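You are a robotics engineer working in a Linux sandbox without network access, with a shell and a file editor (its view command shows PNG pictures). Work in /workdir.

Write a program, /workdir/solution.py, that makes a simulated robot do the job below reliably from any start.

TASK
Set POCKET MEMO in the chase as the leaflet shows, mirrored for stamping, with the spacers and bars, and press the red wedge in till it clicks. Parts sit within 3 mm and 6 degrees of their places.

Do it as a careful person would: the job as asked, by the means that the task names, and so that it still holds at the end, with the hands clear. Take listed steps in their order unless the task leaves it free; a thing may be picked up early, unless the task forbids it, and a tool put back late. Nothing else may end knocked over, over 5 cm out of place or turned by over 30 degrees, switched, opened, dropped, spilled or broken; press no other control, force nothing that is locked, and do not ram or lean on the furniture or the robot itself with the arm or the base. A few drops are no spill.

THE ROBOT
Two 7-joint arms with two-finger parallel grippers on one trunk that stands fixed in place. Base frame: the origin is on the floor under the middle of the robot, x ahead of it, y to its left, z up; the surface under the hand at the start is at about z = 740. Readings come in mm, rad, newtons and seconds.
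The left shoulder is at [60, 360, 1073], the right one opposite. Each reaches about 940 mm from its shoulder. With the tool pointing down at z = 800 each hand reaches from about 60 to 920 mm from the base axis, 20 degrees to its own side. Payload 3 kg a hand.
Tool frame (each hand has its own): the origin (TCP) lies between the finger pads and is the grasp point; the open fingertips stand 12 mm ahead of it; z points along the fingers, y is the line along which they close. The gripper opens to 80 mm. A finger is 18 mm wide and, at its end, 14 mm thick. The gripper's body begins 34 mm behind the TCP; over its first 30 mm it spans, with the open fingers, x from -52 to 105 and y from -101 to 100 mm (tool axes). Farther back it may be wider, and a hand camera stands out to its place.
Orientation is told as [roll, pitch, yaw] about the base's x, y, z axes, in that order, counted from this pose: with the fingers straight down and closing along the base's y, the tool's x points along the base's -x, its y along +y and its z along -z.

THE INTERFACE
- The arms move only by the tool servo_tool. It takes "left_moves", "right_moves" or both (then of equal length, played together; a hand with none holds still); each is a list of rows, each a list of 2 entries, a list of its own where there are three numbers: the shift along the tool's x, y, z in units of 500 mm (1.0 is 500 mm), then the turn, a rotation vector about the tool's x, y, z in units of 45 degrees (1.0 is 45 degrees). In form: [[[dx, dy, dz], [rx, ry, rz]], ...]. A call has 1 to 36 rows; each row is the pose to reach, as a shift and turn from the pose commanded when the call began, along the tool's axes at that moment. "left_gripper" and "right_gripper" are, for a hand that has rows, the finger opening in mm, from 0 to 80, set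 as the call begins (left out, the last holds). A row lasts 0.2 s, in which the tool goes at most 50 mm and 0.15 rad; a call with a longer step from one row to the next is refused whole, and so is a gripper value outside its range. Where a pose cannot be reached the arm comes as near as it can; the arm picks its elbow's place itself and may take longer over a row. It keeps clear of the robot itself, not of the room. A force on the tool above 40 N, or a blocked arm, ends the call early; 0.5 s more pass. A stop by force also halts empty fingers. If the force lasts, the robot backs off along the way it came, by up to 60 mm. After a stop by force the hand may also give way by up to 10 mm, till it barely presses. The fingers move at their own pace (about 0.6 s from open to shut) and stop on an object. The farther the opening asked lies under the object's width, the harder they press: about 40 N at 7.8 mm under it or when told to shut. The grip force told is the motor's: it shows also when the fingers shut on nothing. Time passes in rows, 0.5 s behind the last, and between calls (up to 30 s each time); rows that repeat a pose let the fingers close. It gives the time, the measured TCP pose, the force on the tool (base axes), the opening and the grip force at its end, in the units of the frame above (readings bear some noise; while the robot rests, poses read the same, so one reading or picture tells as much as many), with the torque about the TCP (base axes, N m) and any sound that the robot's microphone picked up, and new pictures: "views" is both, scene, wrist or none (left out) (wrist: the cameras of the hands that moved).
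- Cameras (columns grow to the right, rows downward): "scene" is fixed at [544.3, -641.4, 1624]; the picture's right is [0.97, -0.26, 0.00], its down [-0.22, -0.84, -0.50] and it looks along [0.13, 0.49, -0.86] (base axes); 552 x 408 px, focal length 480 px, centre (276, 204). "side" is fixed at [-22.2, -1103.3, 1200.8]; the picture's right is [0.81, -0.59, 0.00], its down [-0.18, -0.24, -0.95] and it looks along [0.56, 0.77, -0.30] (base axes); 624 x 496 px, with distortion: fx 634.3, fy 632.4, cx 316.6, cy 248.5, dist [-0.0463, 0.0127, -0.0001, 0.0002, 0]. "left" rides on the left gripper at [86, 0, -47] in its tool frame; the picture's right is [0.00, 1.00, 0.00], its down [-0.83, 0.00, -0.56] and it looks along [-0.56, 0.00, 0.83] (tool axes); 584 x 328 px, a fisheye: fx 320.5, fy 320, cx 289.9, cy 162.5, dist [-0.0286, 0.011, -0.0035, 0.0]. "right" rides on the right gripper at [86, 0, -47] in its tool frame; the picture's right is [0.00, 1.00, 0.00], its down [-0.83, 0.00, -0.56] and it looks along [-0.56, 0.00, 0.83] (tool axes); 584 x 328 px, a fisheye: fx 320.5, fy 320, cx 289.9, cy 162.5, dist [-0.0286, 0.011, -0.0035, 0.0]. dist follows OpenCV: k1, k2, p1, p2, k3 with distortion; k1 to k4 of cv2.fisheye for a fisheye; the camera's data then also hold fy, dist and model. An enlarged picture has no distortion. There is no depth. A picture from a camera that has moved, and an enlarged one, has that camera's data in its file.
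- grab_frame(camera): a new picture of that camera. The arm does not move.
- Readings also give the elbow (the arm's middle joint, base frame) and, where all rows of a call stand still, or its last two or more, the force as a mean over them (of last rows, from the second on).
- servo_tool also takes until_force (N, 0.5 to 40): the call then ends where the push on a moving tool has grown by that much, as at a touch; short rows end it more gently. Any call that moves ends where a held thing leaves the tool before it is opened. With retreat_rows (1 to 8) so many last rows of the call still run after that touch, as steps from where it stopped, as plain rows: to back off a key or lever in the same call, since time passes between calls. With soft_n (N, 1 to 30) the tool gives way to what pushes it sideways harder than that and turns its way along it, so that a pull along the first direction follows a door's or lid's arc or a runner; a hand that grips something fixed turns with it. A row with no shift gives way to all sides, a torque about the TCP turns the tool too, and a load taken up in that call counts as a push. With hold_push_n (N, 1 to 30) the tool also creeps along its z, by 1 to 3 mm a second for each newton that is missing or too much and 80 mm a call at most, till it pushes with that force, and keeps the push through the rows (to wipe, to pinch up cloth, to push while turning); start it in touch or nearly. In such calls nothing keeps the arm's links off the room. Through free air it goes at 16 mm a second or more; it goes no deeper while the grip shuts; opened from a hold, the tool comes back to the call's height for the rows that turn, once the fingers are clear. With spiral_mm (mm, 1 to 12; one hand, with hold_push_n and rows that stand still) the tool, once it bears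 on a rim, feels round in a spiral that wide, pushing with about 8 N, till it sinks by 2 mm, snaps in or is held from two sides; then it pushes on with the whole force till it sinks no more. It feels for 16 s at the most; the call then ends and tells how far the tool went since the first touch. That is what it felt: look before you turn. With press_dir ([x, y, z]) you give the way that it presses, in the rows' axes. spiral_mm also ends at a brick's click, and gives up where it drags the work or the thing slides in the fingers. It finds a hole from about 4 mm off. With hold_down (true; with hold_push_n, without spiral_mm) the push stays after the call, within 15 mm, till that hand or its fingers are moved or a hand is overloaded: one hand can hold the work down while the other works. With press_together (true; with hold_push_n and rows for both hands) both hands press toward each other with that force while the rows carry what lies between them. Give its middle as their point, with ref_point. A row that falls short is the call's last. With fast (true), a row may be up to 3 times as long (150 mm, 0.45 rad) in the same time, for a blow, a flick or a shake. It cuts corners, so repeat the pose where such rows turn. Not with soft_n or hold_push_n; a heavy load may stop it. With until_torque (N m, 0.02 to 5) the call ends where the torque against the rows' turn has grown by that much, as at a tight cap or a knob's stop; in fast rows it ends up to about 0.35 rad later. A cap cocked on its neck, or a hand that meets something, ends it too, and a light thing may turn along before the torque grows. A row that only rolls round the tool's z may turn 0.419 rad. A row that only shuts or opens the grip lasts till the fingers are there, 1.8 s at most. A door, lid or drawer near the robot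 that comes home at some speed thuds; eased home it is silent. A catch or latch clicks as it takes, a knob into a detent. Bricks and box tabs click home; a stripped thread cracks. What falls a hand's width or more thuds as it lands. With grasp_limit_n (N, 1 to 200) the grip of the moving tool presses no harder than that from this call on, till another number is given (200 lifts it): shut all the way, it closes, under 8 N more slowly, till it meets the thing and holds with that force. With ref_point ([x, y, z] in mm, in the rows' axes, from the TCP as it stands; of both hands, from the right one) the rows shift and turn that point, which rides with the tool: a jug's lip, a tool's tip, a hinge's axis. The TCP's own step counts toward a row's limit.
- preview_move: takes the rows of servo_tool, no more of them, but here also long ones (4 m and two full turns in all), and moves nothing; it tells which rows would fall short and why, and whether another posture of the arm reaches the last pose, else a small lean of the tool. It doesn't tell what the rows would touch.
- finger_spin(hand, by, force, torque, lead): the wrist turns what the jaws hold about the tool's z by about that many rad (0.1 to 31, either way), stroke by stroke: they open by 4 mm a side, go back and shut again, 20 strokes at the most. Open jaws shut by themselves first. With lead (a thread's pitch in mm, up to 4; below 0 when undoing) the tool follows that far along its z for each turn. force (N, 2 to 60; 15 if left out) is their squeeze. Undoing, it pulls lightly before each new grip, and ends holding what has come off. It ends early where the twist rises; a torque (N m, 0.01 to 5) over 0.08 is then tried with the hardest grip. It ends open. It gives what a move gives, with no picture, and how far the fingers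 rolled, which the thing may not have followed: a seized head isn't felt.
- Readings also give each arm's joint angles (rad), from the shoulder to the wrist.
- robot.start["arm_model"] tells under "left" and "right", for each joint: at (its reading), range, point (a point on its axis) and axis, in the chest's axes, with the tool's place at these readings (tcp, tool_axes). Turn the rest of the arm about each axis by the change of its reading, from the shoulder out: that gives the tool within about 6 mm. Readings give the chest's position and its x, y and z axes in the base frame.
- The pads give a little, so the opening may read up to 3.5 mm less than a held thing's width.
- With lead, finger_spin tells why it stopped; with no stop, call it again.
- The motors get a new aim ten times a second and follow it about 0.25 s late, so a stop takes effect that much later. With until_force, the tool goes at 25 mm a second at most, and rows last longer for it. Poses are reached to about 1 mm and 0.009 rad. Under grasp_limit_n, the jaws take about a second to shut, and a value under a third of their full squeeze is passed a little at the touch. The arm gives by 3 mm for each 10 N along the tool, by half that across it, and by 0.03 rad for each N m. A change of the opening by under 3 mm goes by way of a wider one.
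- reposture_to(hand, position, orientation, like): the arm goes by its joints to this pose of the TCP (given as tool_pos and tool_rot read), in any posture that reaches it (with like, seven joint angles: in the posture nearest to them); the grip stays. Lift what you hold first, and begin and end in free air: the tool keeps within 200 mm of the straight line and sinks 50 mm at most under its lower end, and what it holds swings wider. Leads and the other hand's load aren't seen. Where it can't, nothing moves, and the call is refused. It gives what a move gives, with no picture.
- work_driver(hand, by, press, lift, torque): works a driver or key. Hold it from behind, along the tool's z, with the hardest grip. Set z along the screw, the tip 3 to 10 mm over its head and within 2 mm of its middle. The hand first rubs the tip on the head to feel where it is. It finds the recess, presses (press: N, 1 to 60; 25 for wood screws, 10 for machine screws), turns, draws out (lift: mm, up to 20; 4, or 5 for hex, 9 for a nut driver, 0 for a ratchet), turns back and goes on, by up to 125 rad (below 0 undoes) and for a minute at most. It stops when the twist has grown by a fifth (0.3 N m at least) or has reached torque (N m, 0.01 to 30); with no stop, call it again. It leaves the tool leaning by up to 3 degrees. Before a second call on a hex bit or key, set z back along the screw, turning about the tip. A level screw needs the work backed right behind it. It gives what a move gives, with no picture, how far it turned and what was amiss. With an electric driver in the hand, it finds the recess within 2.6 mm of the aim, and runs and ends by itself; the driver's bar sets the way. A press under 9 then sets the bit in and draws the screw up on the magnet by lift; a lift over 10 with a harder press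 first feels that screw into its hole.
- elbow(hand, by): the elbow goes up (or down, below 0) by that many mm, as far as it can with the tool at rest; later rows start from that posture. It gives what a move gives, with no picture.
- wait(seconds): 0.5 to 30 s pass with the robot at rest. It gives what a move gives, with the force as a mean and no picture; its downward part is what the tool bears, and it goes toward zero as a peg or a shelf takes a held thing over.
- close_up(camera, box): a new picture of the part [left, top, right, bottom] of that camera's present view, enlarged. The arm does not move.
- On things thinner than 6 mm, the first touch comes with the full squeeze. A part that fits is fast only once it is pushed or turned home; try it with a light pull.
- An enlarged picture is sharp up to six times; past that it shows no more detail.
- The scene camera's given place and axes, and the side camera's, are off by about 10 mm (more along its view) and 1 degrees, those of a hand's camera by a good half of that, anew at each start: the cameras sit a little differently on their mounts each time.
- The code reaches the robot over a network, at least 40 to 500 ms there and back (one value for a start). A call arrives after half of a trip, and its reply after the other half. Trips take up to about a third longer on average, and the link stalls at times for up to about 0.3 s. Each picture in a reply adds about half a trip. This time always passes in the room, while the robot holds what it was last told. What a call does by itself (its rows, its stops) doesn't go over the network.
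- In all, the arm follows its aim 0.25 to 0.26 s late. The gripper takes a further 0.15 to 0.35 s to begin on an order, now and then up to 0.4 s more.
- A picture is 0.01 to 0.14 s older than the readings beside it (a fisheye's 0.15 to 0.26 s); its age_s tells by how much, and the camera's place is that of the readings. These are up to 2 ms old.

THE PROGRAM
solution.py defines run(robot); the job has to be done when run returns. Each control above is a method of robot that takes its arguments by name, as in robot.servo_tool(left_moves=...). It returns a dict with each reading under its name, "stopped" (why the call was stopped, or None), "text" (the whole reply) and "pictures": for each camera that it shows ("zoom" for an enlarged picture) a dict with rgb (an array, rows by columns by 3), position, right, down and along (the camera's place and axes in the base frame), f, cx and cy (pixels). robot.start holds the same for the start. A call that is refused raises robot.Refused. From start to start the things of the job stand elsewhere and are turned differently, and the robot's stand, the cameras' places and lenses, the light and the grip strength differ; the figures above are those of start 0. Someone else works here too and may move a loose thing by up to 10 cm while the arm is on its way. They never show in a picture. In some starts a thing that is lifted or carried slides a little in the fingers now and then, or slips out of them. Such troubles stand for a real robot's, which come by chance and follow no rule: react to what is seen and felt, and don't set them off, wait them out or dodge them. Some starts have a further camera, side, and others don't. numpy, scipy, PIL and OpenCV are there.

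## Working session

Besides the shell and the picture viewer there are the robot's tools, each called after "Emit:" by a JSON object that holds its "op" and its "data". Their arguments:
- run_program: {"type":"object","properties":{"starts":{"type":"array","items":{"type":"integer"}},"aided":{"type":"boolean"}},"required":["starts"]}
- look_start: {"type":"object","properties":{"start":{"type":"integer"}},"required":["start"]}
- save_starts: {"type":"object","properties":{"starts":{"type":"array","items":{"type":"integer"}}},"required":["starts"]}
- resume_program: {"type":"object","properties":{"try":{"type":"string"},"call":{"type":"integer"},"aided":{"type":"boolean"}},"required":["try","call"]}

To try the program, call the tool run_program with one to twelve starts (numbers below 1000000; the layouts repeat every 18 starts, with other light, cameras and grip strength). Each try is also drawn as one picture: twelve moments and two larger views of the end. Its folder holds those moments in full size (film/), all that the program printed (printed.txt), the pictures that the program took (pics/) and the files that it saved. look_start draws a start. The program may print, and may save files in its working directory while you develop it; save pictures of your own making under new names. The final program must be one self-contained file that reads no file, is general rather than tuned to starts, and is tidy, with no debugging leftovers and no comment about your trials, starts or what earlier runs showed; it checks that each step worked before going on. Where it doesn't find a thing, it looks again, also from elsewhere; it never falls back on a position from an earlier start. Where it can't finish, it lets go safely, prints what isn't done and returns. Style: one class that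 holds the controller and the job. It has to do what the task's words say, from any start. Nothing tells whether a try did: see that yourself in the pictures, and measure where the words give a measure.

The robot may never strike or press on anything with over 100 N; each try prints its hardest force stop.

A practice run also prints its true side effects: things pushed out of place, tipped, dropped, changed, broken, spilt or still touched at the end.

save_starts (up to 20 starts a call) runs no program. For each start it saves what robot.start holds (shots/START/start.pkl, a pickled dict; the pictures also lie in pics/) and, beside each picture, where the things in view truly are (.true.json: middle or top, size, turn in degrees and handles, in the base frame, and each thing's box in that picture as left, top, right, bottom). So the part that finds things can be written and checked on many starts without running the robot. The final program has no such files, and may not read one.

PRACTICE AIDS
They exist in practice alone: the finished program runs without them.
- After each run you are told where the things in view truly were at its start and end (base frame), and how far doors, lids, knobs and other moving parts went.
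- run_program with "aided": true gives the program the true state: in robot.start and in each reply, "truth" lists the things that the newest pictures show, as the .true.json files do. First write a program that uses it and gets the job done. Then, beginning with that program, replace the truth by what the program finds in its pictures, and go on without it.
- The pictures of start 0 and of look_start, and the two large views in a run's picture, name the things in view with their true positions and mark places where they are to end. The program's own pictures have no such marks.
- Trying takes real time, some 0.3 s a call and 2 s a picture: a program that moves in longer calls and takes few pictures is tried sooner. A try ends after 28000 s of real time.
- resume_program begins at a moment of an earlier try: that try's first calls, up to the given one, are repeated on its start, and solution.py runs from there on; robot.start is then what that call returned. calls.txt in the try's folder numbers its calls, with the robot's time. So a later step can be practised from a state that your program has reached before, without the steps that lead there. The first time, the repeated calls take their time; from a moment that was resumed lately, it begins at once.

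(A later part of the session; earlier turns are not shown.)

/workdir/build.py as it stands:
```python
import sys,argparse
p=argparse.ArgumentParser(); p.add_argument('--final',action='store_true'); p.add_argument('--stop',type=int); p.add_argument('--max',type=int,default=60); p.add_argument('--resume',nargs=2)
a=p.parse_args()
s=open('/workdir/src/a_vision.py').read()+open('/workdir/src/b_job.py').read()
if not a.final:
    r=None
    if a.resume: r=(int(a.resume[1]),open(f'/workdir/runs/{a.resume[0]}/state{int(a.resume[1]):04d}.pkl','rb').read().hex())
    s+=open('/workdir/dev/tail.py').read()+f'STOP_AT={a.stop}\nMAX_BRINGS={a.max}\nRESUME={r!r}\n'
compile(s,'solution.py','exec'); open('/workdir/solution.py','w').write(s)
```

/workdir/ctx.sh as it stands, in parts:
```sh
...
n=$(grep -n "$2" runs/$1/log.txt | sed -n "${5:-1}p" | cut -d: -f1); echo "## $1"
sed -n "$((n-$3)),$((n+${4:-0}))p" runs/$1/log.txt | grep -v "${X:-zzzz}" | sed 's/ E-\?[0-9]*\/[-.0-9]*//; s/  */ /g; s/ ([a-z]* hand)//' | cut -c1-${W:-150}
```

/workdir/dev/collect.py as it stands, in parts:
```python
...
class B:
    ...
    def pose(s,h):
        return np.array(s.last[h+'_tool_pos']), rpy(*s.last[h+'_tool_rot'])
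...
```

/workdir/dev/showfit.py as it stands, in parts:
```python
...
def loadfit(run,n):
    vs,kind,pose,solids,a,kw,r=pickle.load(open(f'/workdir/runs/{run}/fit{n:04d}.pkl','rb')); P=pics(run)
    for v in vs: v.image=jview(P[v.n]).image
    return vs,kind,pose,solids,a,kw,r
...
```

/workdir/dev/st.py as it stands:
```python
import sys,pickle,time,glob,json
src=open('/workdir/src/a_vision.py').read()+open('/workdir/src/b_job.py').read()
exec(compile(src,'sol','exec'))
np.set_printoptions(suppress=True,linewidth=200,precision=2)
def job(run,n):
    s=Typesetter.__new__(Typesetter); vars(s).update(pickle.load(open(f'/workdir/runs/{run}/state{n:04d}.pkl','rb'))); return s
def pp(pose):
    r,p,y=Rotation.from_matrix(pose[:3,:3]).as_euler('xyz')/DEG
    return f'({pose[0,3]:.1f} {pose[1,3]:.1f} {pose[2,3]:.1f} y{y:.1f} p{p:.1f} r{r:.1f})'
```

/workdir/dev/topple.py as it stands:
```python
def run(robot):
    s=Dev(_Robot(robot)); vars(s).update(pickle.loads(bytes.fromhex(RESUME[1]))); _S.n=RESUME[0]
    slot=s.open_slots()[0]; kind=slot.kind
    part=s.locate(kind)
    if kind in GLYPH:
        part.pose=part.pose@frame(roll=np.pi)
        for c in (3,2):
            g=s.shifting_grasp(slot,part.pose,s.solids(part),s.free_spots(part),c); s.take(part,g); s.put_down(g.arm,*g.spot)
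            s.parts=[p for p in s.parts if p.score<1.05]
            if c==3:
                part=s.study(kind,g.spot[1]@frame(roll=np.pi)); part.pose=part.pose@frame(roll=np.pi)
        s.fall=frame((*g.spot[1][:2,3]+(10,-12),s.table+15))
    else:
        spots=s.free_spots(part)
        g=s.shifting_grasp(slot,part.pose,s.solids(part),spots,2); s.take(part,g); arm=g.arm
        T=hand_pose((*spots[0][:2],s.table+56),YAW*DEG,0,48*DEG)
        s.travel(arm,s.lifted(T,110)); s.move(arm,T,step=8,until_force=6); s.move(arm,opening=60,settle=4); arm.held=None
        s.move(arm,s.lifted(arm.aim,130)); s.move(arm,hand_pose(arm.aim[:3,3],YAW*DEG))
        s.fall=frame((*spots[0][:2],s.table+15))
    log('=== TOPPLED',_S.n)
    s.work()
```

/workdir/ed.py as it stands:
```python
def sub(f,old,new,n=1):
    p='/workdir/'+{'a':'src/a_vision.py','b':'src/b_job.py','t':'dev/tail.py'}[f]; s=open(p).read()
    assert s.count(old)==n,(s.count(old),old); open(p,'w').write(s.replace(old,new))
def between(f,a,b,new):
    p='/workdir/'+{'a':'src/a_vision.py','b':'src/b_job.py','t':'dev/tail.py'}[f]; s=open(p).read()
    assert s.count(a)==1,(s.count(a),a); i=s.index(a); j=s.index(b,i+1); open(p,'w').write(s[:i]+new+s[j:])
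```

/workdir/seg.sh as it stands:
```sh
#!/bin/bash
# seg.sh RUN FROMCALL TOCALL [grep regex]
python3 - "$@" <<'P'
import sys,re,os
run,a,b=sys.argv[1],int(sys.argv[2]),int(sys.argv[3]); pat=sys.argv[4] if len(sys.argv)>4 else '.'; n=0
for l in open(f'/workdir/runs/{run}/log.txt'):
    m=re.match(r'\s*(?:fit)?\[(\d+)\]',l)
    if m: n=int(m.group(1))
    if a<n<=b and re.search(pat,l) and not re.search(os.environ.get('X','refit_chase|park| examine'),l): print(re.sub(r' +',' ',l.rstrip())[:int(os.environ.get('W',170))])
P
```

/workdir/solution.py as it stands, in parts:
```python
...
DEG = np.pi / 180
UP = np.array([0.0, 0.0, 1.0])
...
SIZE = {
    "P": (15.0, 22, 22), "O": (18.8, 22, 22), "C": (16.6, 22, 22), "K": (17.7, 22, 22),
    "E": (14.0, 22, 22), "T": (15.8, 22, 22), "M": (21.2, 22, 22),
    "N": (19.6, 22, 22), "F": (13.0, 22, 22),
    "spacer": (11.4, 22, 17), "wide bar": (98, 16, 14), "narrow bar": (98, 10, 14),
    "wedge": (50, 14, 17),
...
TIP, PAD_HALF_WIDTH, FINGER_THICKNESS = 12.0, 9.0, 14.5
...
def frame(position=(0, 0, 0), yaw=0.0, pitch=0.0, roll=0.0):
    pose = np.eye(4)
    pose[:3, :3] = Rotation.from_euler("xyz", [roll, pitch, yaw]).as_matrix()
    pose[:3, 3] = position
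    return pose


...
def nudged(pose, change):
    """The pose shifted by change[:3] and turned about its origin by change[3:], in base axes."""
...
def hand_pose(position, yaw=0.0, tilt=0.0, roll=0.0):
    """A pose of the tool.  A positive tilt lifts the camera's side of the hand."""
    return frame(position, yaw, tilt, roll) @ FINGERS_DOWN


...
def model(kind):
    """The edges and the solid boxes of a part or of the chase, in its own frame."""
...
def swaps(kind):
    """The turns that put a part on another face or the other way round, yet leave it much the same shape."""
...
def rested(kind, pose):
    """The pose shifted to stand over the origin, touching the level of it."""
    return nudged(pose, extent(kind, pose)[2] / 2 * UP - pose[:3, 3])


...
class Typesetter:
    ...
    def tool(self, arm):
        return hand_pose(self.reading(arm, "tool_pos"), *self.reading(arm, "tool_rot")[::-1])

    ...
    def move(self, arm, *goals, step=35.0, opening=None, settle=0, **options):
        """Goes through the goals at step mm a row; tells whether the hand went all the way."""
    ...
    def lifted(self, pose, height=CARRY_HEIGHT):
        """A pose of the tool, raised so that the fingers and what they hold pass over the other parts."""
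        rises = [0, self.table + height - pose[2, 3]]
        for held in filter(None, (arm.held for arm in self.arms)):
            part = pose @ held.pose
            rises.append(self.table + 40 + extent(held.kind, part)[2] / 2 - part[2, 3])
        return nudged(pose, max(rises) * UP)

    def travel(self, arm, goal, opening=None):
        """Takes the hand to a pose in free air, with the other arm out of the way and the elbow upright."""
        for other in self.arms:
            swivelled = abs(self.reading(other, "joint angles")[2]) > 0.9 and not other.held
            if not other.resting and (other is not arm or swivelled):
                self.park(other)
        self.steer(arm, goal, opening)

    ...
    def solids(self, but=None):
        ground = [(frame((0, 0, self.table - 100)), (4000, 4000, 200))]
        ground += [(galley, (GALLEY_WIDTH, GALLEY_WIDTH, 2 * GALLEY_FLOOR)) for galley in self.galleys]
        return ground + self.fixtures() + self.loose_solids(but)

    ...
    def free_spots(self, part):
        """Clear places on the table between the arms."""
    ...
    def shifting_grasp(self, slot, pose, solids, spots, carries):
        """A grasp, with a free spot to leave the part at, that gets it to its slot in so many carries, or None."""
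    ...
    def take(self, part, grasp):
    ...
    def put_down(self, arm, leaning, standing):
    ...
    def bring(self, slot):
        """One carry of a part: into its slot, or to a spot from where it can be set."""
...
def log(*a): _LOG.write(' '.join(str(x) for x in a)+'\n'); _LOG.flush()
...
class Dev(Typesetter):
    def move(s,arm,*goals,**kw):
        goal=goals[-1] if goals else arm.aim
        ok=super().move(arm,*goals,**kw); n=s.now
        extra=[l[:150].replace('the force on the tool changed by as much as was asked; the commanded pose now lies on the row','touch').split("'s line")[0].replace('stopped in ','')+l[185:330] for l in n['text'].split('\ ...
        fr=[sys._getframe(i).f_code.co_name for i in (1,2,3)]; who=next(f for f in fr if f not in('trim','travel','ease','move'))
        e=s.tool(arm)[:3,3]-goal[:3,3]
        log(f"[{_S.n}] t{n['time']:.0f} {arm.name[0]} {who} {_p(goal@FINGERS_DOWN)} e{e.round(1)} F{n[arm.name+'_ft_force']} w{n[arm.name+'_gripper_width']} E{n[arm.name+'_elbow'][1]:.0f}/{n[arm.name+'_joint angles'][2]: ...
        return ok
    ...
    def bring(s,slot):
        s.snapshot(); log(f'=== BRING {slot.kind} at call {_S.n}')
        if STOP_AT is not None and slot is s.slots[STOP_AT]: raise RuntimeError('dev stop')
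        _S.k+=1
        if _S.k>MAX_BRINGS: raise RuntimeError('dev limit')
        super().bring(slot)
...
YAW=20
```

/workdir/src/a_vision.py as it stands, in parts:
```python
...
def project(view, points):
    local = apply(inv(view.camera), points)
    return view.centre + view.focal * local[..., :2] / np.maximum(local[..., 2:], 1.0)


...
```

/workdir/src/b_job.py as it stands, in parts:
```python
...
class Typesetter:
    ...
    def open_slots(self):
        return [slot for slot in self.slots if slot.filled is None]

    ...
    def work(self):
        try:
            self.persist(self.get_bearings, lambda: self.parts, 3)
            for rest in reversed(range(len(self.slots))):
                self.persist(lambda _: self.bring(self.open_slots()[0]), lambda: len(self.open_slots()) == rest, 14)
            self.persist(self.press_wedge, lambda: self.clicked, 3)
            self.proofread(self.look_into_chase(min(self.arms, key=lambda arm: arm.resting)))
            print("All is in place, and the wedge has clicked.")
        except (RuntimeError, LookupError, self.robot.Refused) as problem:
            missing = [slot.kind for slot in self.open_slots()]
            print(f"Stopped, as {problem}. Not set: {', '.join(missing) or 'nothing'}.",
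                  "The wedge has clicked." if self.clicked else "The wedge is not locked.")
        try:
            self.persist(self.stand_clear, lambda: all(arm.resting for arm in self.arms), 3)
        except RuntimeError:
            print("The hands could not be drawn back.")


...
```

```bash
cd /workdir && python3 - <<'P'
from ed import *
sub('b','len(self.open_slots()) == rest, 14)','len(self.open_slots()) <= rest, 14)')
P
W=165 X='refit_chase|park| examine|steer.*E-?[0-9]+/[-.0-9]+ $' ./seg.sh 036_start36 555 720 'fit|===|!!|STOP|put_down|SLOT|FELT' | sed 's/ E-\?[0-9]*\/[-.0-9]*//' | head -90
```

```text
=== TOPPLED 561
=== BRING narrow bar at call 561
 fit[573] FALLEN narrow bar (483.4 69.8 747.2 y20.6 p0.0 r178.8) d[ 0.4 -0.1 0. ] share 0.93/0.56/201 true [483.0, 70.0] z[740.0, 754.0] y-160.0 t0
 fit[577] take narrow bar (484.0 70.0 747.2 y20.5 p0.0 r-1.2) d[0.6 0.2 0. ] share 1.00/0.87/23 true [483.0, 70.0] z[740.0, 754.0] y-160.0 t0
 fit[583] view_held narrow bar (697.0 -80.9 805.2 y-90.0 p0.1 r0.1) d[-0.1 0.6 -0.1] share 1.00/0.77/19 true [697.0, -81.0] z[798.0, 812.0] y90.0 t1
[587] t1180 r tilt_in (696.8 -40.1 782.9 y90.1 p-5.6 r0.0) e[-6.1 0.1 1.1] F[-0.9, -1.6, 2.6] w8.6 STOP row 10 (right hand): touch
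!! Trying again: the narrow bar met something on its way into the chase.
[590] t1188 r put_down (437.7 53.8 770.5 y-159.8 p-0.1 r1.2) e[-0.3 0.5 -0.1] F[-0.4, 0.1, -1.2] w8.6
[591] t1191 r put_down (437.7 53.8 758.5 y-159.8 p-0.1 r1.2) e[0.7 1. 2.4] F[0.2, -0.3, 0.3] w8.6 STOP row 11 (right hand): touch
[592] t1194 r put_down (438.4 54.8 760.9 y-160.0 p-0.1 r1.4) e[ 0.2 -0.9 0. ] F[0.5, 0.5, 0.5] w23.8
[593] t1195 r put_down (438.3 55.2 802.4 y-160.0 p-0.1 r1.4) e[ 0.4 -1.7 0.5] F[-0.4, 0.6, -0.1] w23.8
=== BRING narrow bar at call 595
 fit[600] recognise narrow bar (484.4 70.2 747.2 y20.4 p0.0 r-0.1) d[-0.1 0. -0. ] share 0.99/0.71/78 true [485.0, 70.0] z[740.0, 754.0] y-160.0 t0
 fit[600] recognise narrow bar (483.1 71.6 746.1 y20.2 p-0.0 r-89.9) d[-1.3 1.4 0.9] share 0.88/0.46/80 true [485.0, 70.0] z[740.0, 754.0] y-160.0 t0
 fit[602] take narrow bar (485.1 70.4 747.2 y20.3 p0.0 r-0.1) d[0.8 0.2 0. ] share 1.00/0.86/23 true [485.0, 70.0] z[740.0, 754.0] y-160.0 t0
[606] t1218 r steer (697.9 -30.9 818.2 y89.9 p0.0 r0.0) e[-201.6 65.3 -6.7] F[-0.5, -0.6, -0.3] w0.1 STOP row 7 (right hand): the held thing left the tool
!! Trying again: the narrow bar has slipped out of the fingers.
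=== BRING narrow bar at call 607
 fit[619] FALLEN narrow bar (484.9 70.5 747.6 y20.4 p0.1 r-179.5) d[0.5 0.2 0.4] share 0.93/0.54/201 true [485.0, 71.0] z[740.0, 754.0] y-160.0 t0
 fit[623] take narrow bar (486.2 70.8 747.6 y20.3 p0.1 r0.5) d[1.3 0.3 0. ] share 1.00/0.87/21 true [485.0, 71.0] z[740.0, 754.0] y-160.0 t0
[628] t1276 r steer (697.9 -30.9 818.2 y89.9 p0.0 r0.0) e[-165.9 55.4 -6.4] F[1.1, -0.1, -0.2] w0.2 STOP row 9 (right hand): the held thing left the tool; 
!! Trying again: the narrow bar has slipped out of the fingers.
=== BRING narrow bar at call 629
 fit[641] FALLEN narrow bar (493.1 53.3 747.6 y10.0 p0.1 r-179.9) d[-30.9 -7.6 2.4] share 0.99/0.56/198 true [493.0, 53.0] z[740.0, 754.0] y-170.0 t0
 fit[645] take narrow bar (494.3 53.3 747.6 y9.9 p0.1 r0.1) d[ 1.1 -0. 0. ] share 1.00/0.88/23 true [493.0, 53.0] z[740.0, 754.0] y-170.0 t0
 fit[652] view_held narrow bar (698.4 -77.6 803.5 y-89.7 p-0.1 r0.2) d[ 0.1 1.8 -0.6] share 0.95/0.76/19 true [698.0, -79.0] z[796.0, 810.0] y90.0 t0
[656] t1345 r feel (697.0 -37.9 783.1 y89.9 p-5.6 r-0.0) e[-0.2 3.7 0.2] F[-0.8, 0.5, -0.9] w8.7 STOP row 12 (right hand): touch
 FELT [-0.8 0. 0. ]
 fit[664] check_slot narrow bar (696.2 -80.1 755.2 y-88.7 p-0.0 r0.0) d[-0.7 -0.1 -0. ] share 0.95/0.79/22 true [696.0, -80.0] z[748.0, 762.0] y91.0 t0
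 fit[664] check_slot narrow bar (696.2 -80.1 755.2 y-88.7 p-0.0 r0.0) d[-0.7 -0.1 -0. ] share 0.95/0.78/22 true [696.0, -80.0] z[748.0, 762.0] y91.0 t0
 fit[664] check_slot narrow bar (696.2 -80.1 755.2 y-88.7 p-0.0 r0.0) d[ 5.3 -0.1 -0. ] share 0.95/0.78/22 true [696.0, -80.0] z[748.0, 762.0] y91.0 t0
 SLOT narrow bar (0.4 -1.5 -0.0 y1.3 p-0.0 r0.0) ('vs true', [0.2, -0.1], 91.0, 0, [748.0, 762.0])
=== BRING wedge at call 665
 fit[670] recognise wedge (744.3 -425.2 748.8 y143.1 p-0.0 r0.1) d[-0.1 0.1 0.1] share 0.96/0.56/74 true [745.0, -425.0] z[740.0, 757.0] y-37.0 t0
 fit[670] recognise wedge (745.4 -424.7 746.1 y143.2 p-0.0 r-90.1) d[ 1. 0.6 -1.1] share 0.89/0.32/74 true [745.0, -425.0] z[740.0, 757.0] y-37.0 t0
 fit[672] take wedge (744.4 -425.3 748.8 y-36.9 p0.0 r-0.1) d[ 0.1 -0.1 -0. ] share 0.98/0.57/42 true [745.0, -425.0] z[740.0, 757.0] y-37.0 t0
 fit[677] view_held wedge (686.9 -80.1 807.4 y-89.7 p0.2 r4.6) d[1.2 0.1 0.8] share 1.00/0.61/26 true [686.0, -80.0] z[798.0, 815.0] y-90.0 t0
[682] t1386 r feel (676.6 -79.8 774.6 y0.0 p-0.1 r0.0) e[-0.4 1.1 4.6] F[-0.9, 0.1, 1.0] w49.4 STOP row 10 (right hand): touch
 FELT [ 0. -0. -0.1]
[684] t1391 r feel (688.6 -79.7 780.6 y0.0 p-0.1 r0.0) e[-3.7 0. 0.3] F[-1.3, 0.9, 0.3] w49.4 STOP row 14 (right hand): touch
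 FELT [ 0. -0.9 0. ]
 fit[691] check_slot wedge (686.0 -79.7 756.7 y-90.6 p0.0 r0.0) d[-0.1 0. -0. ] share 0.72/0.50/29 true [686.0, -79.0] z[749.0, 766.0] y-91.0 t0
 fit[691] check_slot wedge (685.9 -79.2 756.7 y-91.3 p-0.0 r0.0) d[-0.2 0.5 0. ] share 0.79/0.43/29 true [686.0, -79.0] z[749.0, 766.0] y-91.0 t0
 fit[691] check_slot wedge (686.0 -79.7 756.7 y-90.6 p0.0 r0.0) d[ 5.9 0. -0. ] share 0.72/0.50/29 true [686.0, -79.0] z[749.0, 766.0] y-91.0 t0
 SLOT wedge (-0.1 -0.5 -0.0 y-0.5 p0.0 r0.0) ('vs true', [-0.0, -0.7], -91.0, 0, [749.0, 766.0])
!! Trying again: list index out of range.
!! Trying again: list index out of range.
!! Trying again: list index out of range.
!! Trying again: list index out of range.
!! Trying again: list index out of range.
!! Trying again: list index out of range.
!! Trying again: list index out of range.
!! Trying again: list index out of range.
!! Trying again: list index out of range.
!! Stopped, as a step failed again and again. Not set: nothing. The wedge is not locked.
```

```bash
cd /workdir && python3 - <<'P'
s=open('dev/topple.py').read()
i=s.index("        spots=s.free_spots(part)\n"); j=s.index("    log('=== TOPPLED'")
s=s[:i]+'''        spots=s.free_spots(part)
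        g=s.shifting_grasp(slot,part.pose,s.solids(part),spots,2); s.take(part,g); arm=g.arm
        P=frame(spots[0],YAW*DEG)@rested(kind,frame())
        s.put_down(arm,P,P) if (P@inv(arm.held.pose))[0,0]<0 else s.put_down(arm,P@frame(yaw=np.pi),P)
        s.parts=[p for p in s.parts if p.score<1.05]
        T=hand_pose(P[:3,3]+(7+TIP)*UP,(YAW+90)*DEG)
        s.travel(arm,s.lifted(T),0); s.move(arm,nudged(T,-3*UP),step=3,until_force=4)
        s.move(arm,nudged(arm.aim,17*P[:3,1]),step=.8,hold_push_n=4); arm.aim=s.tool(arm)
        s.move(arm,s.lifted(arm.aim))
        s.fall=frame((*spots[0][:2],s.table+15))
'''+s[j:]
open('dev/topple.py','w').write(s)
P
python3 build.py --resume 035_start36 544 --max 12 && (cat dev/topple.py; echo "YAW=20") >> solution.py && echo ok
```

```text
ok
```

Emit:
{"op": "resume_program", "data": {"try": "035_start36", "call": 544, "aided": true}}

```text
start 36: the program ran to its end; ended at 1279 s after 91 calls; force stops 0; side effects: none; picture: runs/037_start36/film.png
truly, at the start (base frame, mm): letter p type middle [583.0, -154.0, 752.0], turned 12.0 degrees; letter o type middle [938.0, -380.0, 752.0], turned -124.0 degrees; letter c type middle [855.0, -12.0, 752.0], turned 173.0 degrees; letter k type middle [834.0, -441.0, 752.0], turned -73.0 degrees; letter e type middle [535.0, -13.0, 752.0], turned 36.0 degrees; letter t type middle [686.0, -413.0, 752.0], turned 72.0 degrees; blank spacer middle [619.0, -372.0, 748.0], turned -37.0 degrees; letter m type middle [552.0, -71.0, 752.0], turned -179.0 degrees; letter e type middle [688.0, 342.0, 752.0], turned -59.0 degrees; letter m type middle [601.0, -37.0, 752.0], turned 62.0 degrees; letter o type middle [599.0, -331.0, 752.0], turned 123.0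 degrees; blank spacer middle [736.0, 300.0, 748.0], turned 177.0 degrees; wide bar middle [637.0, 279.0, 747.0], turned 146.0 degrees; narrow bar middle [655.0, -480.0, 747.0], turned 174.0 degrees; locking wedge middle [745.0, -425.0, 748.0], turned -37.0 degrees; type galley middle [750.0, 115.0, 744.0], turned -90.0 degrees
truly, at the end (base frame, mm): letter p type middle [752.0, -122.0, 760.0], turned -90.0 degrees; letter o type middle [714.0, -52.0, 760.0], turned 90.0 degrees; letter c type middle [752.0, -87.0, 760.0], turned -90.0 degrees; letter k type middle [752.0, -70.0, 760.0], turned -90.0 degrees; letter e type middle [752.0, -54.0, 760.0], turned -90.0 degrees; letter t type middle [752.0, -38.0, 760.0], turned -90.0 degrees; blank spacer middle [714.0, -123.0, 756.0], turned 90.0 degrees; letter m type middle [714.0, -107.0, 760.0], turned -90.0 degrees; letter e type middle [714.0, -90.0, 760.0], turned -90.0 degrees; letter m type middle [714.0, -72.0, 760.0], turned -90.0 degrees; letter o type middle [752.0, -105.0, 760.0], turned 90.0 degrees; blank spacer middle [714.0, -36.0, 756.0], turned 90.0 degrees; wide bar middle [733.0, -79.0, 755.0], turned -90.0 degrees; narrow bar middle [698.0, -80.0, 755.0], turned 90.0 degrees; locking wedge middle [685.0, -80.0, 757.0], turned -91.0 degrees
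All is in place, and the wedge has clicked.
```

```bash
cd /workdir && W=165 X='refit_chase|park| examine|check_slot|wedge|steer.*E-?[0-9]+/[-.0-9]+ $' ./seg.sh 037_start36 555 820 'fit|===|!!|STOP|put_down|SLOT|FELT' | sed 's/ E-\?[0-9]*\/[-.0-9]*//; s/ ([a-z]* hand)//' | head -70
```

```text
[558] t1110 r put_down (510.4 0.1 763.7 y20.0 p0.2 r0.0) e[-1.4 0.8 -1.3] F[0.7, -0.1, -0.6] w9.4
[559] t1112 r put_down (510.4 0.1 751.7 y20.0 p0.2 r0.0) e[-1. 0.9 2.7] F[0.5, 0.4, 0.2] w9.4 STOP row 10: touch
[560] t1115 r put_down (509.4 1.0 754.4 y20.3 p0.3 r0.0) e[0. 0. 0.] F[1.0, 0.3, 0.3] w24.0
[561] t1117 r put_down (509.5 1.0 802.2 y20.3 p0.3 r0.0) e[ 0.6 -0.7 -0.2] F[0.5, -0.2, 0.1] w24.0
[563] t1125 r run (510.2 0.0 763.2 y110.0 p0.0 r0.0) e[-0.2 -1.1 2.9] F[0.3, 0.6, 0.6] w0.1 STOP row 16: touch
=== TOPPLED 565
=== BRING narrow bar at call 565
 fit[577] FALLEN narrow bar (502.9 16.5 747.1 y20.2 p0.1 r-177.9) d[ 0.3 1.1 -0.1] share 0.94/0.60/201 true [503.0, 16.0] z[740.0, 754.0] y-160.0 t0
 fit[581] take narrow bar (503.2 16.4 747.1 y20.3 p0.1 r2.1) d[ 0.3 -0.1 0. ] share 1.00/0.83/23 true [503.0, 16.0] z[740.0, 754.0] y-160.0 t0
 fit[587] view_held narrow bar (698.4 -79.1 803.8 y-89.9 p-0.2 r0.1) d[-0. 0.7 0. ] share 1.00/0.74/19 true [698.0, -80.0] z[796.0, 811.0] y90.0 t1
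[591] t1198 r feel (697.2 -37.1 782.8 y89.7 p-5.4 r0.0) e[-0.5 3.8 1.4] F[-0.1, 0.7, -1.2] w8.8 STOP row 12: touch
 FELT [-0.6 0. -0. ]
 SLOT narrow bar (0.3 -0.6 -0.0 y0.3 p-0.0 r0.0) ('vs true', [-0.0, -0.2], 90.0, 0, [748.0, 762.0])
[617] t1240 r feel (676.8 -79.8 772.4 y0.1 p-0.2 r0.0) e[0.2 0.3 4.1] F[0.7, -0.6, 0.5] w49.3 STOP row 10: touch
 FELT [0. 0. 0.4]
[619] t1245 r feel (688.8 -79.8 777.9 y0.1 p-0.2 r0.0) e[-3.5 -0.3 -0.5] F[-0.2, 0.8, 0.1] w49.3 STOP row 15: touch
 FELT [ 0. -1.1 -0. ]
=== PRESS at call 626
```

```bash
cd /workdir && python3 - <<'P'
s=open('dev/topple.py').read()
i=s.index("        spots=s.free_spots(part)\n"); j=s.index("    log('=== TOPPLED'")
s=s[:i]+'''        SIZE[kind]=(98,14,10); model.cache_clear(); swaps.cache_clear()
        s.fall=part.pose@frame(roll=np.pi/2); s.parts=[p for p in s.parts if p.kind!=kind]
        for _ in range(2): s.bring(slot)
        SIZE[kind]=(98,10,14); model.cache_clear(); swaps.cache_clear()
        p=s.fall if s.fall is not None else s.parts[-1].pose; s.parts=[p for p in s.parts if p.kind!=kind]
        s.fall=frame((*p[:2,3]+(8,8),s.table+15))
'''+s[j:]
open('dev/topple.py','w').write(s)
P
python3 build.py --resume 035_start36 544 --max 14 && (cat dev/topple.py; echo "YAW=20") >> solution.py && echo ok
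```

```text
ok
```

Emit:
{"op": "resume_program", "data": {"try": "035_start36", "call": 544, "aided": true}}

```text
start 36: the program ran to its end; ended at 1499 s after 161 calls; force stops 0; side effects: none; picture: runs/038_start36/film.png
truly, at the start (base frame, mm): letter p type middle [583.0, -154.0, 752.0], turned 12.0 degrees; letter o type middle [938.0, -380.0, 752.0], turned -124.0 degrees; letter c type middle [855.0, -12.0, 752.0], turned 173.0 degrees; letter k type middle [834.0, -441.0, 752.0], turned -73.0 degrees; letter e type middle [535.0, -13.0, 752.0], turned 36.0 degrees; letter t type middle [686.0, -413.0, 752.0], turned 72.0 degrees; blank spacer middle [619.0, -372.0, 748.0], turned -37.0 degrees; letter m type middle [552.0, -71.0, 752.0], turned -179.0 degrees; letter e type middle [688.0, 342.0, 752.0], turned -59.0 degrees; letter m type middle [601.0, -37.0, 752.0], turned 62.0 degrees; letter o type middle [599.0, -331.0, 752.0], turned 123.0 degrees; blank spacer middle [736.0, 300.0, 748.0], turned 177.0 degrees; wide bar middle [637.0, 279.0, 747.0], turned 146.0 degrees; narrow bar middle [655.0, -480.0, 747.0], turned 174.0 degrees; locking wedge middle [745.0, -425.0, 748.0], turned -37.0 degrees; type galley middle [750.0, 115.0, 744.0], turned -90.0 degrees
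truly, at the end (base frame, mm): letter p type middle [753.0, -122.0, 760.0], turned -90.0 degrees; letter o type middle [715.0, -52.0, 760.0], turned 90.0 degrees; letter c type middle [753.0, -87.0, 760.0], turned -90.0 degrees; letter k type middle [753.0, -70.0, 760.0], turned -90.0 degrees; letter e type middle [753.0, -54.0, 760.0], turned -90.0 degrees; letter t type middle [753.0, -38.0, 760.0], turned -90.0 degrees; blank spacer middle [715.0, -123.0, 756.0], turned 90.0 degrees; letter m type middle [715.0, -107.0, 760.0], turned -90.0 degrees; letter e type middle [715.0, -90.0, 760.0], turned -90.0 degrees; letter m type middle [715.0, -72.0, 760.0], turned -90.0 degrees; letter o type middle [753.0, -105.0, 760.0], turned 90.0 degrees; blank spacer middle [715.0, -37.0, 756.0], turned 90.0 degrees; wide bar middle [734.0, -79.0, 755.0], turned -90.0 degrees; narrow bar middle [699.0, -80.0, 755.0], turned 90.0 degrees; locking wedge middle [686.0, -80.0, 757.0], turned -90.0 degrees
All is in place, and the wedge has clicked.
```

```bash
cd /workdir && W=165 X='refit_chase|park| examine|check_slot|wedge|steer.*E-?[0-9]+/[-.0-9]+ $' ./seg.sh 038_start36 545 920 'fit|===|!!|STOP|put_down|SLOT|FELT' | sed 's/ E-\?[0-9]*\/[-.0-9]*//; s/ ([a-z]* hand)//' | head -70
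```

```text
 fit[551] recognise narrow bar (654.5 -480.2 747.1 y173.9 p-0.0 r0.2) d[-0. -0. -0.1] share 1.00/0.73/78 true [655.0, -480.0] z[740.0, 754.0] y174.0 t0
 fit[551] recognise narrow bar (654.1 -479.5 745.4 y174.0 p0.0 r-89.8) d[-0.5 0.7 0.2] share 0.85/0.50/80 true [655.0, -480.0] z[740.0, 754.0] y174.0 t0
=== BRING narrow bar at call 551
 fit[561] FALLEN narrow bar (654.7 -480.1 747.2 y173.9 p-0.1 r-91.1) d[ 0.4 0.2 -0. ] share 0.97/0.64/182 true [655.0, -480.0] z[740.0, 754.0] y174.0 t0
 fit[563] take narrow bar (655.3 -479.9 747.2 y173.9 p-0.1 r-91.1) d[ 0.6 0.1 -0. ] share 1.00/0.77/35 true [655.0, -480.0] z[740.0, 754.0] y174.0 t0
[569] t1163 r put_down (510.2 -9.1 801.7 y-90.0 p74.7 r-0.0) e[-0.6 -0.4 -0.9] F[0.0, -0.4, -0.6] w9.1
[570] t1167 r put_down (510.2 -9.1 789.7 y-90.0 p74.7 r-0.0) e[ 0.4 -0.8 1.3] F[-0.6, 0.6, 0.9] w9.1 STOP row 11: touch
[571] t1169 r put_down (510.6 -9.9 791.0 y-89.7 p74.6 r0.2) e[0. 0. 0.] F[-0.5, -0.2, 0.1] w24.4
[572] t1172 r put_down (510.6 -24.4 886.2 y-89.7 p74.6 r0.2) e[-0.2 -0. -0.4] F[-0.9, 0.3, 0.1] w24.4
=== BRING narrow bar at call 572
 fit[582] FALLEN narrow bar (510.3 0.3 788.8 y127.1 p-89.9 r-126.6) d[ 0. 0.3 -0.4] share 0.97/0.44/204 true [510.0, 0.0] z[740.0, 838.0] y1.0 t90
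 fit[584] take narrow bar (509.4 0.3 788.8 y126.2 p-89.9 r-126.7) d[-0.9 0. 0. ] share 0.96/0.65/24 true [510.0, 0.0] z[740.0, 838.0] y1.0 t90
[589] t1214 r put_down (550.4 -23.2 785.0 y-30.0 p58.9 r-0.0) e[0.1 1.2 0.9] F[0.2, 0.9, 0.2] w13.4
[590] t1217 r put_down (550.4 -23.2 773.0 y-30.0 p58.9 r-0.0) e[ 0.3 -0.1 0.2] F[-0.1, 0.1, 1.1] w13.4
[591] t1219 r put_down (550.4 -23.2 773.0 y-30.0 p58.9 r-0.0) e[ 0.3 -0.1 -0.5] F[-0.5, 0.2, -0.6] w28.2
[592] t1221 r put_down (561.5 -29.6 798.2 y-30.0 p58.9 r-0.0) e[ 0. 0.2 -0.7] F[0.0, -0.3, 0.9] w28.2
=== TOPPLED 592
=== BRING narrow bar at call 592
 fit[602] FALLEN narrow bar (511.1 -1.0 745.3 y150.4 p0.1 r-91.8) d[-0.6 0.1 0.1] share 0.97/0.59/183 true [511.0, -1.0] z[740.0, 750.0] y-30.0 t90
 fit[604] take narrow bar (511.6 -1.4 745.3 y150.4 p0.1 r-91.8) d[ 0.5 -0.4 -0. ] share 0.97/0.82/36 true [511.0, -1.0] z[740.0, 750.0] y-30.0 t90
[609] t1292 r put_down (510.2 -10.1 803.1 y-90.0 p75.3 r0.0) e[-0.5 0.2 0.1] F[-0.8, 0.1, 0.0] w13.2
[610] t1295 r put_down (510.2 -10.1 791.1 y-90.0 p75.3 r0.0) e[-0.4 0.5 1.2] F[-0.1, -0.4, 1.9] w13.2
[611] t1297 r put_down (510.2 -10.1 791.1 y-90.0 p75.3 r0.0) e[-0.5 0.6 -0.1] F[-0.2, 0.1, 0.0] w28.0
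[612] t1300 r put_down (510.2 -24.6 886.2 y-90.0 p75.3 r0.0) e[-0.1 0.1 0. ] F[0.2, -0.7, 0.1] w28.0
=== BRING narrow bar at call 613
 fit[623] FALLEN narrow bar (509.4 1.0 788.6 y31.4 p-89.9 r-29.9) d[-0.8 1. -0.6] share 0.94/0.42/204 true [510.0, 1.0] z[740.0, 838.0] y92.0 t90
 fit[625] take narrow bar (510.1 1.1 788.6 y32.8 p-89.9 r-30.2) d[0.7 0.1 0. ] share 1.00/0.68/29 true [510.0, 1.0] z[740.0, 838.0] y92.0 t90
[631] t1346 r put_down (549.9 -22.9 786.6 y-30.0 p58.9 r0.0) e[-0.1 0.3 -1.4] F[0.6, 0.0, -0.9] w9.6
[632] t1349 r put_down (549.9 -22.9 774.6 y-30.0 p58.9 r0.0) e[0.6 0.5 0.9] F[-0.3, 0.0, 0.8] w9.6
[633] t1351 r put_down (549.9 -22.9 774.6 y-30.0 p58.9 r0.0) e[0.6 0.5 0.1] F[-0.4, -0.2, 1.0] w24.3
[634] t1353 r put_down (561.0 -29.3 802.2 y-30.0 p58.9 r0.0) e[-0.7 0. -0.2] F[-0.7, 1.3, -1.0] w24.3
=== BRING narrow bar at call 635
 fit[647] FALLEN narrow bar (511.4 0.2 747.5 y149.8 p-0.1 r-179.9) d[-0. -0.2 0.3] share 0.96/0.60/182 true [511.0, 0.0] z[740.0, 754.0] y150.0 t180
 fit[651] take narrow bar (511.5 0.2 747.5 y-30.3 p0.1 r-0.1) d[0.2 0. 0. ] share 1.00/0.87/23 true [511.0, 0.0] z[740.0, 754.0] y150.0 t180
 fit[657] view_held narrow bar (698.4 -78.4 806.2 y-89.9 p-1.1 r0.0) d[-0.3 1.6 -0.2] share 1.00/0.63/23 true [699.0, -80.0] z[798.0, 813.0] y90.0 t180
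[662] t1420 r feel (696.9 -38.6 782.7 y89.9 p-5.3 r-0.0) e[ 0.6 3.8 -0.1] F[-0.7, 0.7, -0.4] w8.6 STOP row 14: touch
 FELT [-0.7 0. 0. ]
 SLOT narrow bar (0.3 -0.6 -0.0 y0.4 p-0.0 r0.0) ('vs true', [-0.0, -0.2], 90.0, 180, [748.0, 762.0])
[687] t1461 r feel (676.4 -79.7 773.4 y-0.0 p0.2 r0.0) e[-0.1 -0.7 4.4] F[-0.6, -1.0, 0.3] w49.4 STOP row 7: touch
 FELT [ 0. -0. 0.1]
[689] t1466 r feel (688.4 -79.7 779.2 y-0.0 p0.2 r0.0) e[-3.2 0.1 0.3] F[-0.7, -0.4, -0.5] w49.4 STOP row 16: touch
 FELT [ 0. -1.3 0. ]
=== PRESS at call 696
```

```bash
cd /workdir && grep -h "FALLEN \(O\|spacer\|wedge\)" runs/03[35]*/log.txt /dev/null -H | cut -c1-190 | head -20; ls runs/035_start36/pics | head -5
```

```text
runs/035_start36/log.txt:   fit[465] FALLEN O (937.4 -379.9 751.2 y55.5 p-0.1 r0.3) d[13.6  9.7 -0. ] share 0.95/0.56/257 true [938.0, -380.0] z[740.0, 763.0] y-124.0 t0
runs/035_start39/log.txt:   fit[470] FALLEN O (521.8 5.0 751.8 y163.0 p0.3 r89.6) d[-0.4  0.2  0.5] share 0.95/0.58/225 true [522.0, 6.0] z[740.0, 762.0] y163.0 t90
runs/035_start39/log.txt:   fit[495] FALLEN O (510.2 -15.7 751.0 y179.7 p-0.0 r0.3) d[-0.1 -0.4 -0.3] share 0.96/0.60/292 true [510.0, -16.0] z[740.0, 763.0] y0.0 t0
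runs/035_start39/log.txt:   fit[562] FALLEN spacer (613.7 -34.3 756.4 y89.2 p-1.0 r-0.6) d[9.4 2.9 0.7] share 0.96/0.70/96 true [614.0, -34.0] z[748.0, 765.0] y90.0 t0
runs/035_start41/log.txt:   fit[114] FALLEN O (695.2 -192.2 753.3 y46.8 p89.3 r-98.9) d[ 0.3 -1.4 -0.5] share 0.91/0.59/223 true [695.0, -192.0] z[744.0, 763.0] y122.0 t90
runs/035_start41/log.txt:   fit[135] FALLEN O (515.0 -0.0 751.3 y-179.9 p-0.3 r0.3) d[ 0.1 -0.  -0.1] share 0.95/0.61/292 true [515.0, 0.0] z[740.0, 763.0] y180.0 t0
runs/035_start49/log.txt:   fit[345] FALLEN spacer (563.5 -121.1 757.0 y-90.8 p0.0 r-179.5) d[9.  2.1 0.1] share 0.96/0.62/112 true [563.0, -121.0] z[748.0, 765.0] y90.0 t0
runs/035_start49/log.txt:   fit[548] FALLEN spacer (460.9 -35.0 749.3 y90.5 p-0.1 r179.6) d[-0.9  0.1  0.4] share 0.94/0.57/156 true [461.0, -35.0] z[740.0, 757.0] y-90.0 t180
000_left.json
000_left.png
000_right.json
000_right.png
000_scene.json
```

```bash
cd /workdir && cat dev/showfit.py; ls runs/035_start36/pics | sed -n 9,14p
```

```text
exec(open('/workdir/dev/st.py').read())
sys.path.insert(0,'/workdir/dev'); from load import jview,draw
def pics(run):
    fs=sorted(glob.glob(f'/workdir/runs/{run}/pics/*zoom.json'),key=lambda f:int(f.split('/')[-1].split('_')[0]))
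    calls=[int(l.split()[0]) for l in open(f'/workdir/runs/{run}/calls.txt') if 'close_up' in l]
    return dict(zip(calls[::-1],fs[::-1]))
def loadfit(run,n):
    vs,kind,pose,solids,a,kw,r=pickle.load(open(f'/workdir/runs/{run}/fit{n:04d}.pkl','rb')); P=pics(run)
    for v in vs: v.image=jview(P[v.n]).image
    return vs,kind,pose,solids,a,kw,r
if __name__=='__main__':
    ims=[]
    for arg in sys.argv[1:]:
        run,n=arg.split(':'); vs,kind,pose,solids,a,kw,r=loadfit(run,int(n))
        ims+=[cv2.resize(draw(v,[(kind,r.pose)],solids),(500,500),interpolation=cv2.INTER_AREA) for v in vs]
    while len(ims)>3 and len(ims)%3: ims.append(ims[0]*0)
    cv2.imwrite('/workdir/pics/m.png',np.vstack([np.hstack(ims[i:i+3]) for i in range(0,len(ims),3)]))
005_zoom.json
005_zoom.png
007_zoom.json
007_zoom.png
010_zoom.json
010_zoom.png
```

```bash
cd /workdir && cat > dev/crop.py <<'P'
src=open('/workdir/dev/showfit.py').read().split("if __name__")[0]; exec(src)
rows=[]
for arg in sys.argv[1:]:
    run,n=arg.split(':'); vs,kind,pose,solids,a,kw,r=loadfit(run,int(n)); ims=[]
    for v in vs:
        c=project(v,r.pose[:3,3]); h=int((max(SIZE[kind])/2+10)*v.focal/norm(v.camera[:3,3]-r.pose[:3,3]))
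        ims.append(cv2.resize(cv2.getRectSubPix(np.uint8(v.image),(2*h,2*h),tuple(map(float,c))),(300,300),interpolation=cv2.INTER_CUBIC)[...,::-1])
    while len(ims)<4: ims.append(ims[0]*0)
    rows.append(np.hstack(ims))
cv2.imwrite('/workdir/pics/m.png',np.vstack(rows))
P
python3 dev/crop.py 035_start39:495 035_start49:548 038_start36:$(grep "recognise wedge" runs/038_start36/log.txt | head -1 | sed 's/.*fit\[\([0-9]*\).*/\1/')
```

```text
(no output)
```

View /workdir/pics/m.png

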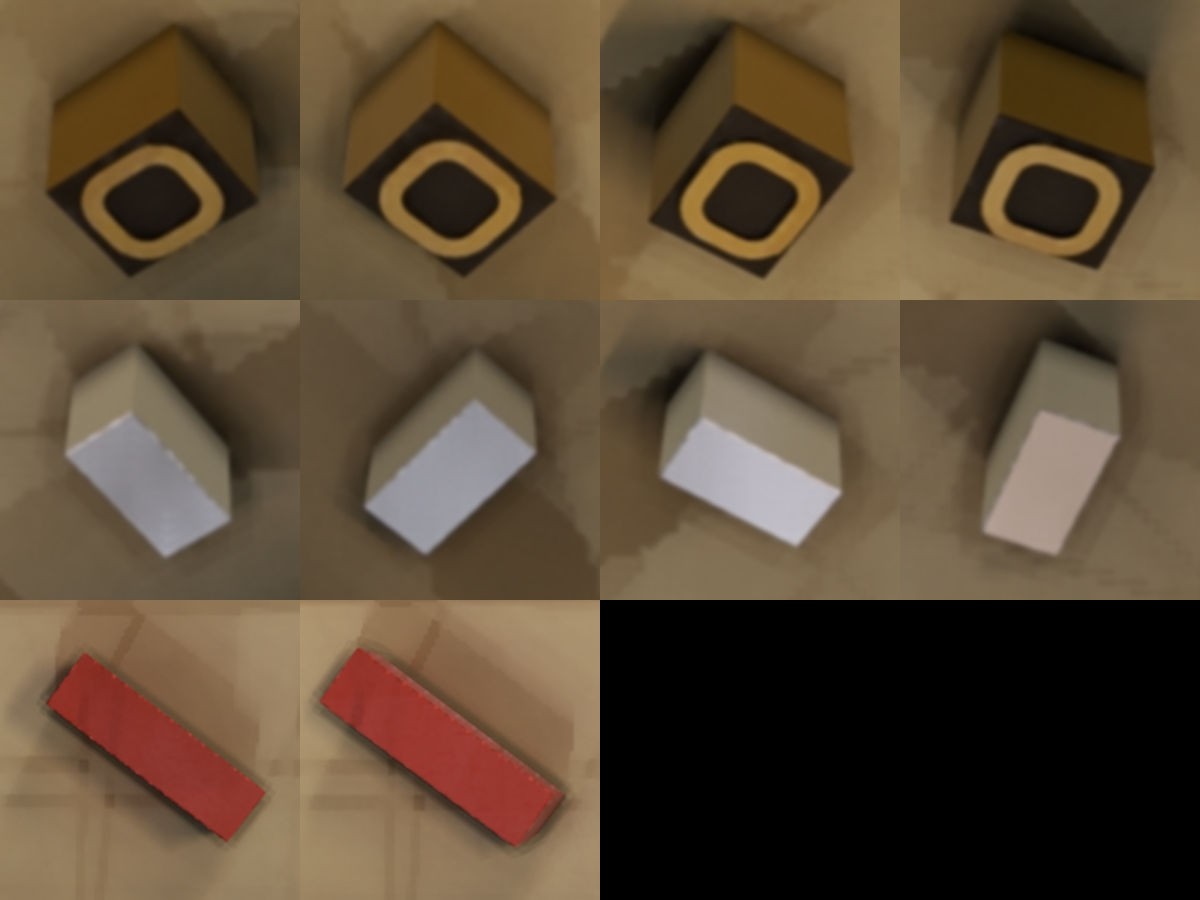

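```bash
cd /workdir && python3 build.py --resume 035_start36 181 --max 8 --stop 5 && (cat dev/topple.py; echo "YAW=20") >> solution.py && echo ok
```

```text
ok
```

Emit:
{"op": "resume_program", "data": {"try": "035_start36", "call": 181, "aided": true}}

```text
start 36: the program crashed; ended at 419 s after 26 calls; force stops 0; side effects: none; picture: runs/039_start36/film.png
truly, at the start (base frame, mm): letter p type middle [583.0, -154.0, 752.0], turned 12.0 degrees; letter o type middle [938.0, -380.0, 752.0], turned -124.0 degrees; letter c type middle [855.0, -12.0, 752.0], turned 173.0 degrees; letter k type middle [834.0, -441.0, 752.0], turned -73.0 degrees; letter e type middle [535.0, -13.0, 752.0], turned 36.0 degrees; letter t type middle [686.0, -413.0, 752.0], turned 72.0 degrees; blank spacer middle [619.0, -372.0, 748.0], turned -37.0 degrees; letter m type middle [552.0, -71.0, 752.0], turned -179.0 degrees; letter e type middle [688.0, 342.0, 752.0], turned -59.0 degrees; letter m type middle [601.0, -37.0, 752.0], turned 62.0 degrees; letter o type middle [599.0, -331.0, 752.0], turned 123.0 degrees; blank spacer middle [736.0, 300.0, 748.0], turned 177.0 degrees; wide bar middle [637.0, 279.0, 747.0], turned 146.0 degrees; narrow bar middle [655.0, -480.0, 747.0], turned 174.0 degrees; locking wedge middle [745.0, -425.0, 748.0], turned -37.0 degrees; type galley middle [750.0, 115.0, 744.0], turned -90.0 degrees
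truly, at the end (base frame, mm): letter p type middle [751.0, -122.0, 760.0], turned -90.0 degrees; letter o type middle [938.0, -380.0, 752.0], turned -124.0 degrees; letter c type middle [751.0, -87.0, 760.0], turned -90.0 degrees; letter k type middle [751.0, -70.0, 760.0], turned -90.0 degrees; letter e type middle [530.0, 6.0, 751.0], turned 0.0 degrees; letter t type middle [686.0, -413.0, 752.0], turned 72.0 degrees; blank spacer middle [619.0, -372.0, 748.0], turned -37.0 degrees; letter m type middle [552.0, -71.0, 752.0], turned -179.0 degrees; letter e type middle [688.0, 342.0, 752.0], turned -59.0 degrees; letter m type middle [601.0, -37.0, 752.0], turned 62.0 degrees; letter o type middle [752.0, -105.0, 760.0], turned 90.0 degrees; blank spacer middle [736.0, 300.0, 748.0], turned 177.0 degrees; wide bar middle [637.0, 279.0, 747.0], turned 146.0 degrees; narrow bar middle [655.0, -480.0, 747.0], turned 174.0 degrees; locking wedge middle [745.0, -425.0, 748.0], turned -37.0 degrees; type chase middle [727.0, -80.0, 749.0], turned -90.0 degrees
Traceback (most recent call last):
  File "solution.py", line 1576, in run
    g=s.shifting_grasp(slot,part.pose,s.solids(part),s.free_spots(part),c); s.take(part,g); s.put_down(g.arm,*g.spot)
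                                                                            ~~~~~~^^^^^^^^
  File "solution.py", line 1145, in take
    raise LookupError(f"the {part.kind} has moved")
LookupError: the E has moved
```

```bash
cd /workdir && W=165 X='refit_chase|park| examine|check_slot|wedge|steer.*E-?[0-9]+/[-.0-9]+ $' ./seg.sh 039_start36 181 920 'fit|===|!!|STOP|SLOT|FELT' | sed 's/ E-\?[0-9]*\/[-.0-9]*//; s/ ([a-z]* hand)//' | head -70
```

```text
 fit[186] recognise E (534.9 -13.0 751.1 y36.1 p-0.3 r-0.3) d[-0.2 0.2 -0.1] share 1.00/0.66/114 true [535.0, -13.0] z[740.0, 763.0] y36.0 t0
 fit[188] take E (534.7 -12.7 751.1 y36.1 p-0.3 r179.7) d[-0.2 0.2 -0. ] share 1.00/0.74/36 true [535.0, -13.0] z[740.0, 763.0] y36.0 t0
 fit[205] FALLEN E (529.9 5.5 751.2 y-0.3 p-0.1 r-89.7) d[0.2 5.5 0. ] share 0.91/0.56/238 true [530.0, 6.0] z[740.0, 762.0] y0.0 t90
 fit[207] take E (530.0 5.3 751.2 y-0.3 p-0.1 r90.3) d[ 0.1 -0.2 0. ] share 0.54/0.35/59 true [530.0, 6.0] z[740.0, 762.0] y0.0 t90
```

```bash
cd /workdir && sed -i 's/^        part.pose=part.pose@frame(roll=np.pi)$/        part.pose=part.pose@frame(roll=np.pi); globals()["ENOUGH"]=.3/; s/^    log(.=== TOPPLED.,_S.n)/    log("=== TOPPLED",_S.n); globals()["ENOUGH"]=.57/' dev/topple.py && python3 build.py --resume 035_start36 181 --max 8 --stop 5 && (cat dev/topple.py; echo "YAW=20") >> solution.py && echo ok
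```

```text
ok
```

Emit:
{"op": "resume_program", "data": {"try": "035_start36", "call": 181, "aided": true}}

```text
start 36: the program ran to its end; ended at 652 s after 121 calls; force stops 0; side effects: none; picture: runs/040_start36/film.png
truly, at the start (base frame, mm): letter p type middle [583.0, -154.0, 752.0], turned 12.0 degrees; letter o type middle [938.0, -380.0, 752.0], turned -124.0 degrees; letter c type middle [855.0, -12.0, 752.0], turned 173.0 degrees; letter k type middle [834.0, -441.0, 752.0], turned -73.0 degrees; letter e type middle [535.0, -13.0, 752.0], turned 36.0 degrees; letter t type middle [686.0, -413.0, 752.0], turned 72.0 degrees; blank spacer middle [619.0, -372.0, 748.0], turned -37.0 degrees; letter m type middle [552.0, -71.0, 752.0], turned -179.0 degrees; letter e type middle [688.0, 342.0, 752.0], turned -59.0 degrees; letter m type middle [601.0, -37.0, 752.0], turned 62.0 degrees; letter o type middle [599.0, -331.0, 752.0], turned 123.0 degrees; blank spacer middle [736.0, 300.0, 748.0], turned 177.0 degrees; wide bar middle [637.0, 279.0, 747.0], turned 146.0 degrees; narrow bar middle [655.0, -480.0, 747.0], turned 174.0 degrees; locking wedge middle [745.0, -425.0, 748.0], turned -37.0 degrees; type galley middle [750.0, 115.0, 744.0], turned -90.0 degrees
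truly, at the end (base frame, mm): letter p type middle [751.0, -122.0, 760.0], turned -90.0 degrees; letter o type middle [938.0, -380.0, 752.0], turned -124.0 degrees; letter c type middle [751.0, -87.0, 760.0], turned -90.0 degrees; letter k type middle [752.0, -70.0, 760.0], turned -90.0 degrees; letter e type middle [751.0, -54.0, 760.0], turned -90.0 degrees; letter t type middle [686.0, -413.0, 752.0], turned 72.0 degrees; blank spacer middle [619.0, -372.0, 748.0], turned -37.0 degrees; letter m type middle [552.0, -71.0, 752.0], turned -179.0 degrees; letter e type middle [688.0, 342.0, 752.0], turned -59.0 degrees; letter m type middle [601.0, -37.0, 752.0], turned 62.0 degrees; letter o type middle [752.0, -105.0, 760.0], turned 90.0 degrees; blank spacer middle [736.0, 300.0, 748.0], turned 177.0 degrees; wide bar middle [637.0, 279.0, 747.0], turned 146.0 degrees; narrow bar middle [655.0, -480.0, 747.0], turned 174.0 degrees; locking wedge middle [745.0, -425.0, 748.0], turned -37.0 degrees
Stopped, as dev stop. Not set: T, wide bar, spacer, M, E, M, O, spacer, narrow bar, wedge. The wedge is not locked.
```

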